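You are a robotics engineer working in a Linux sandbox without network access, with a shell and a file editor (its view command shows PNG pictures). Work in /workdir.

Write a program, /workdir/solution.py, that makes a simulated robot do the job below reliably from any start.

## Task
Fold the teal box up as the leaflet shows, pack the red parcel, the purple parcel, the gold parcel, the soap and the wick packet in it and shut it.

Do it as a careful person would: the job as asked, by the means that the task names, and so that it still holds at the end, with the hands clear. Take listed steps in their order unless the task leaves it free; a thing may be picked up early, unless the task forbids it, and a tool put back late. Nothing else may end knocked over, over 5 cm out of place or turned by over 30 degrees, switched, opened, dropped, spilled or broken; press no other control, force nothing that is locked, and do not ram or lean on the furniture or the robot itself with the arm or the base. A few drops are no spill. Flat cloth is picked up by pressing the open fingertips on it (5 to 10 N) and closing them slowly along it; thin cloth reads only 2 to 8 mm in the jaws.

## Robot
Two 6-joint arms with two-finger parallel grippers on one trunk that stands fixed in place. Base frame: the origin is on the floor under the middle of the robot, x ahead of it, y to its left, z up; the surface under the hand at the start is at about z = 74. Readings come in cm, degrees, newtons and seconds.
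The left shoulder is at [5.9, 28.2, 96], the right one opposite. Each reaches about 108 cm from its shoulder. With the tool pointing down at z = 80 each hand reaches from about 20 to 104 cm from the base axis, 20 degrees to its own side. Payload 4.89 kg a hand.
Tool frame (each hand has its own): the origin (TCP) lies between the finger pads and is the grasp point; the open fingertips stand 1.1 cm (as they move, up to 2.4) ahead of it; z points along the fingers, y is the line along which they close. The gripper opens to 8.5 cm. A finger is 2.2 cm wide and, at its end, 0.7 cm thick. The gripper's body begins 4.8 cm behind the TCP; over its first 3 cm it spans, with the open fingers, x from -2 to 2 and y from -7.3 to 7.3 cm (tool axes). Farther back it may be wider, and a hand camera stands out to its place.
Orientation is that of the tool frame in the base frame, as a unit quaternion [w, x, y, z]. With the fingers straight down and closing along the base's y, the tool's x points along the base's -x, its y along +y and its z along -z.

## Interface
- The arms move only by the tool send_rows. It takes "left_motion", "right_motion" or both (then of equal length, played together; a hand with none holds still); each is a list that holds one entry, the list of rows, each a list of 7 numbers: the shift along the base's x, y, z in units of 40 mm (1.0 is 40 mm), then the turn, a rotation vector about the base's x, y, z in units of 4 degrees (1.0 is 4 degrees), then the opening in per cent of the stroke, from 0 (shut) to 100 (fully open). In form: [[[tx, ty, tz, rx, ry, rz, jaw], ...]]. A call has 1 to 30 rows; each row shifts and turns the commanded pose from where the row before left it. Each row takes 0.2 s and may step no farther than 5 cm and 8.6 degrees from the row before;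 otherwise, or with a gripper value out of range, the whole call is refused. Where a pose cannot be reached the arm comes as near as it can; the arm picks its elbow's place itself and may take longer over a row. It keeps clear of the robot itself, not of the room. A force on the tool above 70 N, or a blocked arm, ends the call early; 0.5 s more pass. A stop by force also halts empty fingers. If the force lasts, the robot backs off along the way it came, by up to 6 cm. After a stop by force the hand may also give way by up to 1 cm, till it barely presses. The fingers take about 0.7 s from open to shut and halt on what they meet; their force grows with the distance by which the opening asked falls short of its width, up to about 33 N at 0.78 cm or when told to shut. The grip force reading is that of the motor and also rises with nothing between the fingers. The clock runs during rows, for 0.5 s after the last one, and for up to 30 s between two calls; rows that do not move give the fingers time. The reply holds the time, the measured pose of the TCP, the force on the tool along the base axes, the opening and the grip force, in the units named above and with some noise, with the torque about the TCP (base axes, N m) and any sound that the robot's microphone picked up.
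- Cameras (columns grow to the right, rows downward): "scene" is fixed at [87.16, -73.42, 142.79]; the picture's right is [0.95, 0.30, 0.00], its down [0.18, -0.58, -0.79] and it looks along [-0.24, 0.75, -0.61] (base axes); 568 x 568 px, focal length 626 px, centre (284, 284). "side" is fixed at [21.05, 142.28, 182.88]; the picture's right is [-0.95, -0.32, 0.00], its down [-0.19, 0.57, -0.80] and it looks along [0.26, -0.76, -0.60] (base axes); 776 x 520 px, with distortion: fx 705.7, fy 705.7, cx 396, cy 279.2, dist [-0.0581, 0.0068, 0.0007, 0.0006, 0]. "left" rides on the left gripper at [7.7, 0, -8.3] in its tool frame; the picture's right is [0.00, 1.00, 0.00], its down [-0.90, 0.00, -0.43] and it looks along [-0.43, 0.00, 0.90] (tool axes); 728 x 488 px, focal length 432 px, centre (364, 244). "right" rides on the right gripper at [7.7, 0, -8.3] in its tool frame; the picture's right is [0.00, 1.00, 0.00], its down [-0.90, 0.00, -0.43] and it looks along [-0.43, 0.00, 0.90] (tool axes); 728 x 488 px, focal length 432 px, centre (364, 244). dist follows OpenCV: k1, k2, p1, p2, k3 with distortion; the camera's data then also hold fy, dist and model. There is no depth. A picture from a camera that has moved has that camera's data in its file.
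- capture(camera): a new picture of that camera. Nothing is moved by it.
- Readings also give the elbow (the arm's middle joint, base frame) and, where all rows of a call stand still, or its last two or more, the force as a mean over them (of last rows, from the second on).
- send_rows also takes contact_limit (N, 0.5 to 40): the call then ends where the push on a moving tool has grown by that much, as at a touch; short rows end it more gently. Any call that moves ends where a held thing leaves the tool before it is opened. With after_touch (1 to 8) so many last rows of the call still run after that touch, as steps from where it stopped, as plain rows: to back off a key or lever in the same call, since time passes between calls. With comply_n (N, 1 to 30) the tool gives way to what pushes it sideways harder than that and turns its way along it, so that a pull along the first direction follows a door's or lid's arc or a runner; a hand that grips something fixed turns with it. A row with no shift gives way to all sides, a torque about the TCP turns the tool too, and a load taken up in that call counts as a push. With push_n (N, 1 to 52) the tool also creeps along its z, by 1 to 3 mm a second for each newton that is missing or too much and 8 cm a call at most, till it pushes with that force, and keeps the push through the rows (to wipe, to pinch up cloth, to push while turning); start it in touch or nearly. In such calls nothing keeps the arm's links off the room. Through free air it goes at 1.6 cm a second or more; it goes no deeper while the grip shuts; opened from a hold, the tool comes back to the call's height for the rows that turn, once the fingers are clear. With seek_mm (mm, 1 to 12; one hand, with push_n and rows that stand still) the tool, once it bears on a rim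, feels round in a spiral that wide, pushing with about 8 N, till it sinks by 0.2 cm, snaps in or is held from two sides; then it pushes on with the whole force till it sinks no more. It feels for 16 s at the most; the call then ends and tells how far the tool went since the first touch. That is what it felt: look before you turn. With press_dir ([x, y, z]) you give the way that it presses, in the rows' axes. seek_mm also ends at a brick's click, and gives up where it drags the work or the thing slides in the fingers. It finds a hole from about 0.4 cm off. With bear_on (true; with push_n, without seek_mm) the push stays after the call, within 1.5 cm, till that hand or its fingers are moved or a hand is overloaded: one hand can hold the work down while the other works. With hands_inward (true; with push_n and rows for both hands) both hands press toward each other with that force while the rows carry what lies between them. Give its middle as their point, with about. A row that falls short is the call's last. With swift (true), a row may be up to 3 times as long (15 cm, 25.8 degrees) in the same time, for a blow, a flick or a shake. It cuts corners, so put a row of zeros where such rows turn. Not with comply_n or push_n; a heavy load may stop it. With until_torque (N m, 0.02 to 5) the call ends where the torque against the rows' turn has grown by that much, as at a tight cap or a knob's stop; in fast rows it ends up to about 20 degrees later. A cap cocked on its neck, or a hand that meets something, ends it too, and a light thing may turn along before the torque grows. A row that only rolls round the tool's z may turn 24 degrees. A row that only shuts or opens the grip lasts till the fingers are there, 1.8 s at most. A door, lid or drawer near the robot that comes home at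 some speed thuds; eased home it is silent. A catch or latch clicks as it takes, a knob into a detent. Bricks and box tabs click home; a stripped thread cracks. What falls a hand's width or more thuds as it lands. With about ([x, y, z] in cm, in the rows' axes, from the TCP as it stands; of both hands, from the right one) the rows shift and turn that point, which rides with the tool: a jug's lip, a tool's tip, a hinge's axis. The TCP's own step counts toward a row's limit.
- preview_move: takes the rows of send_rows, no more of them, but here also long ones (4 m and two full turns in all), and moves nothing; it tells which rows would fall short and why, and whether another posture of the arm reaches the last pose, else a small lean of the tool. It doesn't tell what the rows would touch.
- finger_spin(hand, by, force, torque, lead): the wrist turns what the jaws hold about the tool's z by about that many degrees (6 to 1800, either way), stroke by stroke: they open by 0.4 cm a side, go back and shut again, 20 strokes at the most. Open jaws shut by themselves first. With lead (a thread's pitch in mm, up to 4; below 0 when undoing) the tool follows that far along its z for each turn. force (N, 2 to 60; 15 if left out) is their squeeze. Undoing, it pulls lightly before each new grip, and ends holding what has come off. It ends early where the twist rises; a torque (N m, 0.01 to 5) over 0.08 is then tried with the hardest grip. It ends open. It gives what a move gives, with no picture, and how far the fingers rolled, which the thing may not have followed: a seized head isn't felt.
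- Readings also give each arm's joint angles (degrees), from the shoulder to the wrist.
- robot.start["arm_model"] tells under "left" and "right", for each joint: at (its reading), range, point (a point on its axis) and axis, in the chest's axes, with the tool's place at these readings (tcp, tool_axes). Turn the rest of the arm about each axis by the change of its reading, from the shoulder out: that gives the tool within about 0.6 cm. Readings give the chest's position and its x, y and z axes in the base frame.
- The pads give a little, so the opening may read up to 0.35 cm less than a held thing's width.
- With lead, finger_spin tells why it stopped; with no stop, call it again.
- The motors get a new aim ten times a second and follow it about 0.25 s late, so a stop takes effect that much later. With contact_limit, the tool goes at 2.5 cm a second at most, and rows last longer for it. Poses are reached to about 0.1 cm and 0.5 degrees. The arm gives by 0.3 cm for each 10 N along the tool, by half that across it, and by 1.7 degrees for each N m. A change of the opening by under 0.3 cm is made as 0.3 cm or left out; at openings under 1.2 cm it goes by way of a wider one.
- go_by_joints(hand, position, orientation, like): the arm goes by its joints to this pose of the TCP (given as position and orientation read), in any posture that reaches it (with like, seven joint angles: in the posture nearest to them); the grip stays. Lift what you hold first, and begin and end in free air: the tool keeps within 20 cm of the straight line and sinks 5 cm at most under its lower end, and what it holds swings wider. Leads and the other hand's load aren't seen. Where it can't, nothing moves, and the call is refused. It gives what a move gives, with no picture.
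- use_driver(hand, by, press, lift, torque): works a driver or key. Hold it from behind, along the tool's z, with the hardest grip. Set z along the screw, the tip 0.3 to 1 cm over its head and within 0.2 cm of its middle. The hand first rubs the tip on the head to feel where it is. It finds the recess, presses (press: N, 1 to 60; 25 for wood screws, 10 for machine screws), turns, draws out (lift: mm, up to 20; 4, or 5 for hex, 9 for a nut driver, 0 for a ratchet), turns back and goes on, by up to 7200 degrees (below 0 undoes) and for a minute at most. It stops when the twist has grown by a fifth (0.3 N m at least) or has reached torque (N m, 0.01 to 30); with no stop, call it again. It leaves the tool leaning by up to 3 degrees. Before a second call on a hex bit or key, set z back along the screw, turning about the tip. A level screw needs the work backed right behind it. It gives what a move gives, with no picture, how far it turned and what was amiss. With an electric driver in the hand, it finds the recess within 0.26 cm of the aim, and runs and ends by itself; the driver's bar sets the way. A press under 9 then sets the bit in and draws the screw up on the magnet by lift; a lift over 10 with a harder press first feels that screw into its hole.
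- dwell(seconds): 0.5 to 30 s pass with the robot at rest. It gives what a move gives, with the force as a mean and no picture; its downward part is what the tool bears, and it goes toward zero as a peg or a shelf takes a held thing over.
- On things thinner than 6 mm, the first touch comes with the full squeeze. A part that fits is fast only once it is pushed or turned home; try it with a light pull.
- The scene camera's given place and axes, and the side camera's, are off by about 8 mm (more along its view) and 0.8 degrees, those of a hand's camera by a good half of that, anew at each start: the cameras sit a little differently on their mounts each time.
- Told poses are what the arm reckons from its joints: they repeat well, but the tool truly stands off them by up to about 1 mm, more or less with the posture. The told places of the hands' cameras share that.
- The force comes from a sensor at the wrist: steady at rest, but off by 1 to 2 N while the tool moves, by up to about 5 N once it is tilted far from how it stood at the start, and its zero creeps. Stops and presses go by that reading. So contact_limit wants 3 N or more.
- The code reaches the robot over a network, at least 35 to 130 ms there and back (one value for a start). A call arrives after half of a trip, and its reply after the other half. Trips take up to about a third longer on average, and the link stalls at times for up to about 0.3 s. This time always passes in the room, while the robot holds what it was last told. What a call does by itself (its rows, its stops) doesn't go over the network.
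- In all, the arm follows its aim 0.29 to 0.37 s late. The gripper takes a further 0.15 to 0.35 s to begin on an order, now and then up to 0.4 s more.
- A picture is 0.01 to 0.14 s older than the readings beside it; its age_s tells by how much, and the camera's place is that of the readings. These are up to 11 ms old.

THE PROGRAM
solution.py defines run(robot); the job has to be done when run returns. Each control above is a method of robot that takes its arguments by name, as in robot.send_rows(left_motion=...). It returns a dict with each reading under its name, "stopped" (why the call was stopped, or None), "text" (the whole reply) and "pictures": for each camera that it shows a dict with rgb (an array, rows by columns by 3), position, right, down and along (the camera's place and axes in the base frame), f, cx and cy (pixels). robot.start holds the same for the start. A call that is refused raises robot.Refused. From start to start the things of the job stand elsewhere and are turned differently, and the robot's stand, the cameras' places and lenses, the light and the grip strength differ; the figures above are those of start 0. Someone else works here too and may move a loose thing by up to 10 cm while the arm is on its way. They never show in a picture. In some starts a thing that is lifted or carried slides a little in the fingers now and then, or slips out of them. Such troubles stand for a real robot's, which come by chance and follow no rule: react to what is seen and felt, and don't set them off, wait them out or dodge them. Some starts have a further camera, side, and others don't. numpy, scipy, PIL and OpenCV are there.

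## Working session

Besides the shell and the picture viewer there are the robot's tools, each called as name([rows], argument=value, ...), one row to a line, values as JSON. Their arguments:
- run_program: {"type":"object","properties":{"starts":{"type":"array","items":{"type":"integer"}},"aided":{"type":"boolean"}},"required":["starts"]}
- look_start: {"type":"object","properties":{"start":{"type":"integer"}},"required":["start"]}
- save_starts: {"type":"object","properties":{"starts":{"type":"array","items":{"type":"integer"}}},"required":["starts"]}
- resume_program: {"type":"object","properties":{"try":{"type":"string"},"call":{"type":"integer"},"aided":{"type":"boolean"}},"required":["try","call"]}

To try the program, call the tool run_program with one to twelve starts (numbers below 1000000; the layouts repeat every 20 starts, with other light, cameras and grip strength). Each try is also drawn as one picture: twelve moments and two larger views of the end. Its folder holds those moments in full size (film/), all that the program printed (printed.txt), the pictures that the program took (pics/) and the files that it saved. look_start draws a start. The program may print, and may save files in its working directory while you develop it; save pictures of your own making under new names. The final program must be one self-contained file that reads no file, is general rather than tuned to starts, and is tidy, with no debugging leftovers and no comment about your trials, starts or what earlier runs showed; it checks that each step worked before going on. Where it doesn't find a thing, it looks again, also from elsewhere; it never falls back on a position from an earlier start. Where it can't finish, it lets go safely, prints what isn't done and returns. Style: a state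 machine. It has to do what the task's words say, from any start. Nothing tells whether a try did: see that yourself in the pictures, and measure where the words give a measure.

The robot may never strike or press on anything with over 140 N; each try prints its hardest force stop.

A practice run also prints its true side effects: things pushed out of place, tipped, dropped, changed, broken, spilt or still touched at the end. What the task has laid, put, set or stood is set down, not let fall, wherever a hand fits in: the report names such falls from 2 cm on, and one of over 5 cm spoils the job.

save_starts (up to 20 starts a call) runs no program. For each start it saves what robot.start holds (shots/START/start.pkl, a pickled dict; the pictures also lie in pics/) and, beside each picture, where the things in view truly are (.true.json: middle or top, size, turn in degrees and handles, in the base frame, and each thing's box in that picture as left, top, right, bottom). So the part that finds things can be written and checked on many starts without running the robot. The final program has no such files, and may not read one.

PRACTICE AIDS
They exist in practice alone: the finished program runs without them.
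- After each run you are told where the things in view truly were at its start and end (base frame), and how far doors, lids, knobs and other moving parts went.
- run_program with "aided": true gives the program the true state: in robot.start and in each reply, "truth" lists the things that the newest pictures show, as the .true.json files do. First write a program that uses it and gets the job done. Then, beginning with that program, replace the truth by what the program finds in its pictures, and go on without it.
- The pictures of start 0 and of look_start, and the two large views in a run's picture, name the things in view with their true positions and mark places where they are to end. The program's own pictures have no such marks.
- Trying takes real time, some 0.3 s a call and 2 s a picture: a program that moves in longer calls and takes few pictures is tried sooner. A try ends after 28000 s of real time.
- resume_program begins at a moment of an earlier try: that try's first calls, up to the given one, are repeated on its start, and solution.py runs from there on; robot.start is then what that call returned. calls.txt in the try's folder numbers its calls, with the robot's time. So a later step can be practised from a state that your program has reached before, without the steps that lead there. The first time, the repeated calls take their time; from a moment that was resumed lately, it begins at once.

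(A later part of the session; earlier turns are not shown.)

```bash
cd /workdir; cat src/c_vision.py src/d_items.py src/e_room.py
```

```text
# ----------------------------------------------------------------------- seeing

def is_teal(rgb):
    red, green, blue = cv2.split(rgb)
    return (red < 0.7 * green) & (blue > 0.8 * green) & (blue < 1.22 * green) & (green - red > 12)


def warm_tones(rgb):
    """Yellow to white pixels, how pale each is, and how pale the wood is."""
    red, green, blue = cv2.split(rgb)
    warm = (green > 0.5 * red) & (green < 1.05 * red) & (blue < 0.95 * green) & (red > 35)
    paleness = blue / (red + 1)
    return warm, paleness, np.median(paleness[warm]) if warm.any() else 0.7


def is_wood(rgb):
    """Warm pixels of the usual paleness, or paler where the picture is burnt out, and lighter than the grippers."""
    warm, paleness, wood = warm_tones(rgb)
    red = rgb[..., 0]
    palest = wood + (1 - wood) * np.where(red > 248, 0.75, 0.5)
    light = red > 0.36 * np.percentile(red[warm], 80) if warm.any() else False
    return warm & light & (paleness > 0.65 * wood) & (paleness < palest)


class Picture:
    """A picture and its camera; `mount` is the shift and turn by which the camera's told place is off."""

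    def __init__(self, data, mount):
        self.rgb = cv2.GaussianBlur(np.asarray(data['rgb'], np.float32), (0, 0), 0.8)
        self.position = np.array(data['position'], float)
        self.axes = np.array([data['right'], data['down'], data['along']], float)
        self.focal, self.centre, self.mount = data['f'], vec(data['cx'], data['cy']) - 0.5, mount
        self.size = self.rgb.shape[:2]
        self.teal, self.wood = is_teal(self.rgb), is_wood(self.rgb)
        self.votes = np.where(self.teal, 1, np.where(self.wood, -1, -0.2)).astype(np.float32)

    def pose(self):
        turn = Rotation.from_rotvec(self.mount[3:], degrees=True).as_matrix()
        return self.position + self.mount[:3] @ self.axes, turn.T @ self.axes

    def project(self, points):
        position, axes = self.pose()
        local = (points - position) @ axes.T
        return self.centre + self.focal * local[..., :2] / np.maximum(local[..., 2:], 1)

    def on_level(self, pixels, height):
        """Where the rays through the pixels reach that height."""
        position, axes = self.pose()
        flat = (np.asarray(pixels, float) - self.centre) / self.focal
        rays = flat @ axes[:2] + axes[2]
        return position + rays * (height - position[2]) / np.minimum(rays[..., 2:], -0.05)

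    def shows(self, pixels, margin):
        return np.all((pixels >= margin) & (pixels < vec(*self.size[::-1]) - margin), axis=-1)


def sample(image, pixels):
    """The image's values at a table of pixels; zero outside it."""
    pixels = np.asarray(pixels, np.float32)
    return cv2.remap(np.asarray(image, np.float32), pixels[..., 0], pixels[..., 1], cv2.INTER_LINEAR)


def rim_points(spacing=0.5):
    """Pairs of points, low and high, along the rims of all panels: panel, place, and the way the rim runs."""
    points = []
    for name, panel in PANELS.items():
        for start, end in zip(panel.outline, np.roll(panel.outline, -1, axis=0)):
            count = int(np.linalg.norm(end - start) / spacing)
            points += [(name, [*(start + (end - start) * (k + 0.5) / count), height], [*unit(end - start), 0])
                       for k in range(count) for height in (0, CARD)]
    return map(np.array, zip(*points))


def is_cut(name, place):
    """Whether a rim point lies on a cut edge, which is brown, rather than on a crease."""
    return all(cv2.pointPolygonTest(np.float32(panel.outline), tuple(place[:2]), True) < -0.02
               for other, panel in PANELS.items() if other != name)


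def face_points(spacing=2.3):
    """Points spread evenly over all panels: panel and place."""
    points = [(name, (u, v, CARD)) for name, panel in PANELS.items()
              for u in np.arange(-7, 8) * spacing for v in np.arange(-20, 39, spacing)
              if cv2.pointPolygonTest(np.float32(panel.outline), (u, v), False) > 0]
    return map(np.array, zip(*points))


RIM_PANELS, RIM_PLACES, RIM_WAYS = rim_points()
RIM_CUT = np.array(list(map(is_cut, RIM_PANELS, RIM_PLACES)))
RIM_TWINS = np.arange(len(RIM_PANELS)) ^ 1
FACE_PANELS, FACE_PLACES = face_points()


class Box:
    """Where the box stands and how far its panels are folded."""

    def __init__(self, x, y):
        self.values = {'x': x, 'y': y, 'yaw': 0.0, **dict.fromkeys(PANELS, 0.0)}

    def frame(self):
        return Frame((self.values['x'], self.values['y'], TABLE), self.values['yaw'])

    def folded(self, names, points):
        """Box-frame places of points that are given on the flat blank."""
        folded = np.zeros_like(points)
        for name, (turn, shift) in panel_poses(self.values).items():
            folded[names == name] = points[names == name] @ turn.T + shift
        return folded

    def surface(self):
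        """Box-frame points all over the box."""
        return np.vstack([self.folded(RIM_PANELS, RIM_PLACES)[::6], self.folded(FACE_PANELS, FACE_PLACES)])

    def corners(self, heights=(0, CARD / 2, CARD)):
        """Base-frame corners of every panel, layer by layer."""
        frame, poses = self.frame(), panel_poses(self.values)
        return [frame.to_base(np.insert(panel.outline, 2, height, axis=1) @ poses[name][0].T + poses[name][1])
                for name, panel in PANELS.items() for height in heights]

    def silhouette(self, picture):
        mask = np.zeros(picture.size, np.uint8)
        for corners in self.corners():
            cv2.fillPoly(mask, [np.int32(np.round(picture.project(corners) * 8))], 1, shift=3)
        return cv2.morphologyEx(mask, cv2.MORPH_CLOSE, np.ones((3, 3), np.uint8))

    def search(self, pictures, span, swing):
        """Shift and turn the box, by up to span and swing, to where it covers the most teal."""
        faces = self.folded(FACE_PANELS, FACE_PLACES)
        for span, step, swing, turn in ((span, 2, swing, 6), (3, 0.6, 6, 1.5)):
            steps = np.arange(-span, span + 0.1, step)
            origins = self.frame().origin + np.array([(x, y, 0) for x in steps for y in steps])
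            options = []
            for yaw in self.values['yaw'] + np.arange(-swing, swing + 0.1, turn):
                points = origins[:, None] + faces @ rot(Z, yaw).T
                scores = sum(sample(picture.votes, picture.project(points)).sum(axis=1) for picture in pictures)
                options.append((scores.max(), *origins[scores.argmax()][:2], yaw))
            self.values.update(zip(('x', 'y', 'yaw'), max(options)[1:]))

    def scan(self, pictures, name):
        """Set one fold to the angle at which the box covers the most teal; if in doubt, leave it."""
        def score(angle):
            self.values[name] = angle
            cover = sum(np.sum(self.silhouette(picture) * picture.votes) for picture in pictures)
            return cover - 6 * abs(angle - expected)

        expected = self.values[name]
        self.values[name] = max([expected, *range(0, 121, 5)], key=score)

    def ear_angle(self, picture, name):
        """How far an ear is turned in, from the line that its cut edge draws across the teal; 0 if there is none."""
        start, end = PANELS[name].outline[1:3]
        edge = np.insert(np.linspace(start, end, 16)[4:], 2, CARD / 2, axis=1)

        def contrast(angle):
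            turn, shift = panel_poses({**self.values, name: angle})[name]
            lines = (edge + Z * vec(-0.4, 0, 0.4)[:, None, None]) @ turn.T + shift
            before, on, after = sample(picture.teal, picture.project(self.frame().to_base(lines))).mean(axis=1)
            return min(before, after) - on

        angles = np.arange(50, 126)
        contrasts = np.array(list(map(contrast, angles)))
        return angles[contrasts > 0.8 * contrasts.max()].mean() if contrasts.max() > 0.35 else 0

    def outline_matches(self, picture, reach):
        """Rim points on the silhouette, their normals, the teal edges along these, and how many are in view."""
        frame = self.frame()
        places = frame.to_base(self.folded(RIM_PANELS, RIM_PLACES))
        pixels = picture.project(places)
        ways = picture.project(frame.to_base(self.folded(RIM_PANELS, RIM_PLACES + 0.1 * RIM_WAYS))) - pixels
        normals = ways[:, ::-1] * (1, -1) / (np.linalg.norm(ways, axis=1, keepdims=True) + 1e-9)

        def along(image, offsets):
            return sample(image, pixels[:, None] + normals[:, None] * offsets[..., None])

        silhouette = self.silhouette(picture)
        normals *= np.where(np.diff(along(silhouette, vec(-3, 3))) > 0, -1, 1)
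        cover = along(silhouette, vec(-6, -3, 2.5, 5, 8))
        outermost = np.sum((pixels - pixels[RIM_TWINS]) * normals, axis=1) >= 0
        averted = np.sum((places - places[RIM_TWINS]) * (picture.position - places), axis=1) < 0
        teal_rim = np.where(RIM_CUT & averted, RIM_TWINS, RIM_TWINS ^ 1)
        pixels = pixels[teal_rim]
        hidden = along(picture.teal | picture.wood, vec(-6, -4)).max(axis=1) < 0.5
        in_view = (np.all(cover[:, :2] > 0.9, axis=1) & np.all(cover[:, 2:] < 0.1, axis=1)
                   & outermost & ~hidden & picture.shows(pixels, 8))

        offsets = np.arange(-reach - 4, reach + 5.0)
        runs = np.lib.stride_tricks.sliding_window_view(along(picture.teal, offsets) > 0.5, 8, axis=1)
        ends = np.where(runs[..., :4].all(axis=2) & ~runs[..., 4:].any(axis=2), offsets[3:-4] + 0.5, np.inf)
        nearest = ends[np.arange(len(ends)), np.abs(ends).argmin(axis=1)]
        found = in_view & np.isfinite(nearest)
        nearest = np.where(found, nearest, 0)

        colours = along(picture.rgb, nearest[:, None] + np.arange(-4, 5.0))
        contrast = colours[:, :1] - colours[:, -1:]
        inside = np.sum((colours - colours[:, -1:]) * contrast, axis=2) / (np.sum(contrast ** 2, axis=2) + 1e-6)
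        edges = pixels + normals * (nearest + np.clip(inside, 0, 1).sum(axis=1) - 4.5)[:, None]
        return teal_rim[found], normals[found], edges[found], in_view.sum()

    def fit(self, pictures, folds=(), mounts=()):
        """Move box, folds and mounts till the outline lies on the teal edges; give the share of it that does."""
        def misses(state):
            self.values.update(zip(names, state))
            for mount, part in zip(mounts, state[len(names):].reshape(-1, 6)):
                mount[:] = part
            places = self.frame().to_base(self.folded(RIM_PANELS, RIM_PLACES))
            return np.concatenate([np.sum((picture.project(places[found]) - edges) * normals, axis=1)
                                   for picture, (found, normals, edges, _) in zip(pictures, matches)])

        folds = [name for name in PANELS if name in folds or abs(self.values[name]) > 5]
        names = ['x', 'y', 'yaw', *folds]
        state = np.concatenate([[self.values[name] for name in names], *mounts])
        expected = np.concatenate([state[:len(names)], np.zeros(6 * len(mounts))])
        stiffness = 1 / vec(0.6, 0.6, 1.5, *[5] * len(folds), *[0.5] * 6 * len(mounts)) ** 2
        for reach in (24, 14, 8, 5, 4):
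            matches = [self.outline_matches(picture, reach) for picture in pictures]
            for _ in range(3):
                miss = misses(state)
                slopes = np.array([misses(state + nudge) - miss for nudge in 0.01 * np.eye(len(state))]) / 0.01
                weighted = slopes * 0.2 / (1 + (4 * miss / reach) ** 2) ** 2
                state = state - np.linalg.solve(weighted @ slopes.T + np.diag(stiffness),
                                                weighted @ miss + stiffness * (state - expected))
            miss = misses(state)
        return np.sum(np.abs(miss) < 2.5) / max(60, sum(match[3] for match in matches))


# -------------------------------------------------------------------- the items

def is_red(rgb):
    red, green, blue = cv2.split(rgb)
    return (red - green > 0.25 * red + 12) & (np.abs(blue - green - 3) < 0.33 * (red - green))


def is_purple(rgb):
    red, green, blue = cv2.split(rgb)
    return (red - green > 0.12 * red + 8) & (blue - green > 0.6 * (red - green))


def is_yellow(rgb):
    warm, paleness, wood = warm_tones(rgb)
    return warm & (paleness < 0.58 * wood)


def is_label(rgb):
    """Thin dark red strokes on a white ground."""
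    ground = cv2.morphologyEx(rgb, cv2.MORPH_CLOSE, np.ones((11, 11), np.uint8)) + 1
    red, green, blue = cv2.split(1 - rgb / ground)
    white = (ground.min(axis=2) > 0.82 * ground.max(axis=2)) & (ground[..., 1] > 70)
    return white & (green > 0.08) & (green - red > 0.025) & (np.abs(blue - green) < 0.03 + 0.2 * green)


class Item:
    """A thing to pack.

    `grip` is the opening that holds it without crushing it.  `shown` is the block that its colour
    fills: length, width, and depth from its top.
    """

    def __init__(self, name, size, colour, slot, grip, by_ends=False, shown=None):
        self.name, self.size, self.colour, self.shown = name, size, colour, shown or size
        self.slot, self.grip, self.by_ends = vec(*slot, CARD), grip, by_ends
        self.place, self.yaw, self.laid = None, 0, False

    def sightings(self, picture, level=0):
        """Blobs of the item's colour as (misfit, place, yaw), if it stands that far above the table."""
        top, (camera, _) = TABLE + level + self.size[2], picture.pose()
        bearings = np.array([cos_sin(angle) for angle in range(0, 360, 10)])
        rounding = 0.4
        corners = np.array([(x, y) for x in (-1, 1) for y in (-1, 1)]) * (vec(*self.shown[:2]) / 2 - rounding)
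        shrink = (camera[2] - top) / (camera[2] - top + self.shown[2])

        def misses(pose, extent):
            x, y, yaw, swell = pose
            upper = (x, y) + corners @ rot(Z, yaw)[:2, :2].T
            lower = camera[:2] + (upper - camera[:2]) * shrink
            return (np.vstack([upper, lower]) @ bearings.T).max(axis=0) + rounding + swell - extent

        gap = int(0.8 * picture.focal / (camera[2] - top)) | 1
        mask = cv2.morphologyEx(np.uint8(self.colour(picture.rgb)), cv2.MORPH_CLOSE,
                                cv2.getStructuringElement(cv2.MORPH_ELLIPSE, (gap, gap)))
        found = []
        for contour in cv2.findContours(mask, cv2.RETR_EXTERNAL, cv2.CHAIN_APPROX_SIMPLE)[0]:
            hull = np.float32(picture.on_level(cv2.convexHull(contour)[:, 0], top)[:, :2])
            middle, sides, angle = cv2.minAreaRect(hull)
            if 0.35 < sides[0] * sides[1] / (self.shown[0] * self.shown[1]) < 2.5:
                extent = (hull @ bearings.T).max(axis=0)
                best = min((least_squares(misses, vec(*middle, angle + turn, 0), args=(extent,), loss='soft_l1',
                                          f_scale=0.1) for turn in (0, 90)), key=lambda fit: fit.cost)
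                x, y, yaw, swell = best.x
                found.append((np.abs(best.fun).mean() + 0.3 * max(0, abs(swell) - 0.2), vec(x, y, TABLE + level), yaw))
        return found

    def footprint(self):
        return Frame(self.place, self.yaw).to_base(
            np.array([(-1, -1, 0), (1, -1, 0), (1, 1, 0), (-1, 1, 0)]) * self.size / 2)


def packing_list():
    parcel, packet = (9.8, 4.8, 3.4), (6.5, 4.0, 3.0)
    return [Item('red parcel', parcel, is_red, (7, -2.15), 4.6),
            Item('purple parcel', parcel, is_purple, (0, -2.15), 4.6),
            Item('gold parcel', parcel, is_yellow, (-7, -2.15), 4.6),
            Item('soap', packet, is_yellow, (4.5, 5.85), 6.2, by_ends=True),
            Item('wick packet', packet, is_label, (-4.5, 5.85), 6.2, by_ends=True, shown=(6.15, 3.65, 0))]


# ------------------------------------------------------------ room on the table

class Room:
    """A plan of the table: where it is, and what stands on it besides the things of the job."""

    CORNER, CELL, SHAPE = vec(10, -110), 0.5, (440, 260)

    def __init__(self, pictures, box, items):
        rows, columns = np.indices(self.SHAPE)
        points = np.dstack([*(self.CORNER[:, None, None] + self.CELL * np.array([columns, rows])),
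                            np.full(self.SHAPE, TABLE)])
        wood = np.any([sample(picture.wood, picture.project(points)) > 0.9 for picture in pictures], axis=0)
        own = self.drawn(box.corners() + [item.footprint() for item in items])
        free = np.uint8(wood | (self.distances(own) < 1.6))
        _, parts = cv2.connectedComponents(cv2.morphologyEx(free, cv2.MORPH_OPEN, np.ones((7, 7), np.uint8)))
        column, row = np.int32(self.cells(box.frame().origin))
        bare = cv2.morphologyEx(np.uint8(wood & (parts == parts[row, column])), cv2.MORPH_OPEN, np.ones((3, 3), np.uint8))
        table = cv2.fillConvexPoly(np.zeros(self.SHAPE, np.uint8), cv2.convexHull(cv2.findNonZero(bare)), 1)
        self.inland = self.distances(table == 0)
        self.fixtures = cv2.morphologyEx(np.uint8((self.inland > 4) & (free == 0)), cv2.MORPH_OPEN,
                                         np.ones((3, 3), np.uint8)) > 0

    def cells(self, points):
        return (points[..., :2] - self.CORNER) / self.CELL

    def drawn(self, outlines):
        mask = np.zeros(self.SHAPE, np.uint8)
        for outline in outlines:
            cv2.fillPoly(mask, [np.int32(np.round(self.cells(outline)))], 1)
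        return mask > 0

    def distances(self, mask):
        return cv2.distanceTransform(np.uint8(~mask), cv2.DIST_L2, 5) * self.CELL

    def best_shift(self, box, items, stages):
        """The shift of the box (base frame) that best gives the stages, the first above all, their reach and room."""
        frame, steps = box.frame(), np.arange(-12, 12.1, 1)
        shifts = np.array([(x, y, 0) for x in steps for y in steps])
        clearance = self.distances(self.fixtures | self.drawn([item.footprint() for item in items]))

        def least(plan, points, share=1.0):
            return sample(plan, self.cells(frame.to_base(points) + share * shifts[:, None])).min(axis=1)

        cost = 0.1 * np.linalg.norm(shifts, axis=1) + 0.3 * shifts.any(axis=1)
        for share in (0.25, 0.5, 0.75, 1.0):
            cost += 2 * np.maximum(0, 1.5 - least(clearance, box.surface(), share))
        for stage, weight in zip(stages, (1, 0.3)):
            for hand, spot, turn in stage['reach']:
                for strain in (overreach, cramp):
                    cost += weight * np.maximum(0, strain(hand, frame.to_base(spot) + shifts, frame.axes @ turn))
            for lines, plan in ((stage['room'], clearance), (stage['late room'], self.distances(self.fixtures))):
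                for start, end in lines:
                    cost += weight * 0.7 * np.maximum(0, 3 - least(plan, np.linspace((*start, 0), (*end, 0), 12)))
            cost += weight * np.maximum(0, 4 - least(self.inland, np.array([(*spot, 0) for spot in stage['support']])))
        return shifts[cost.argmin()]
```

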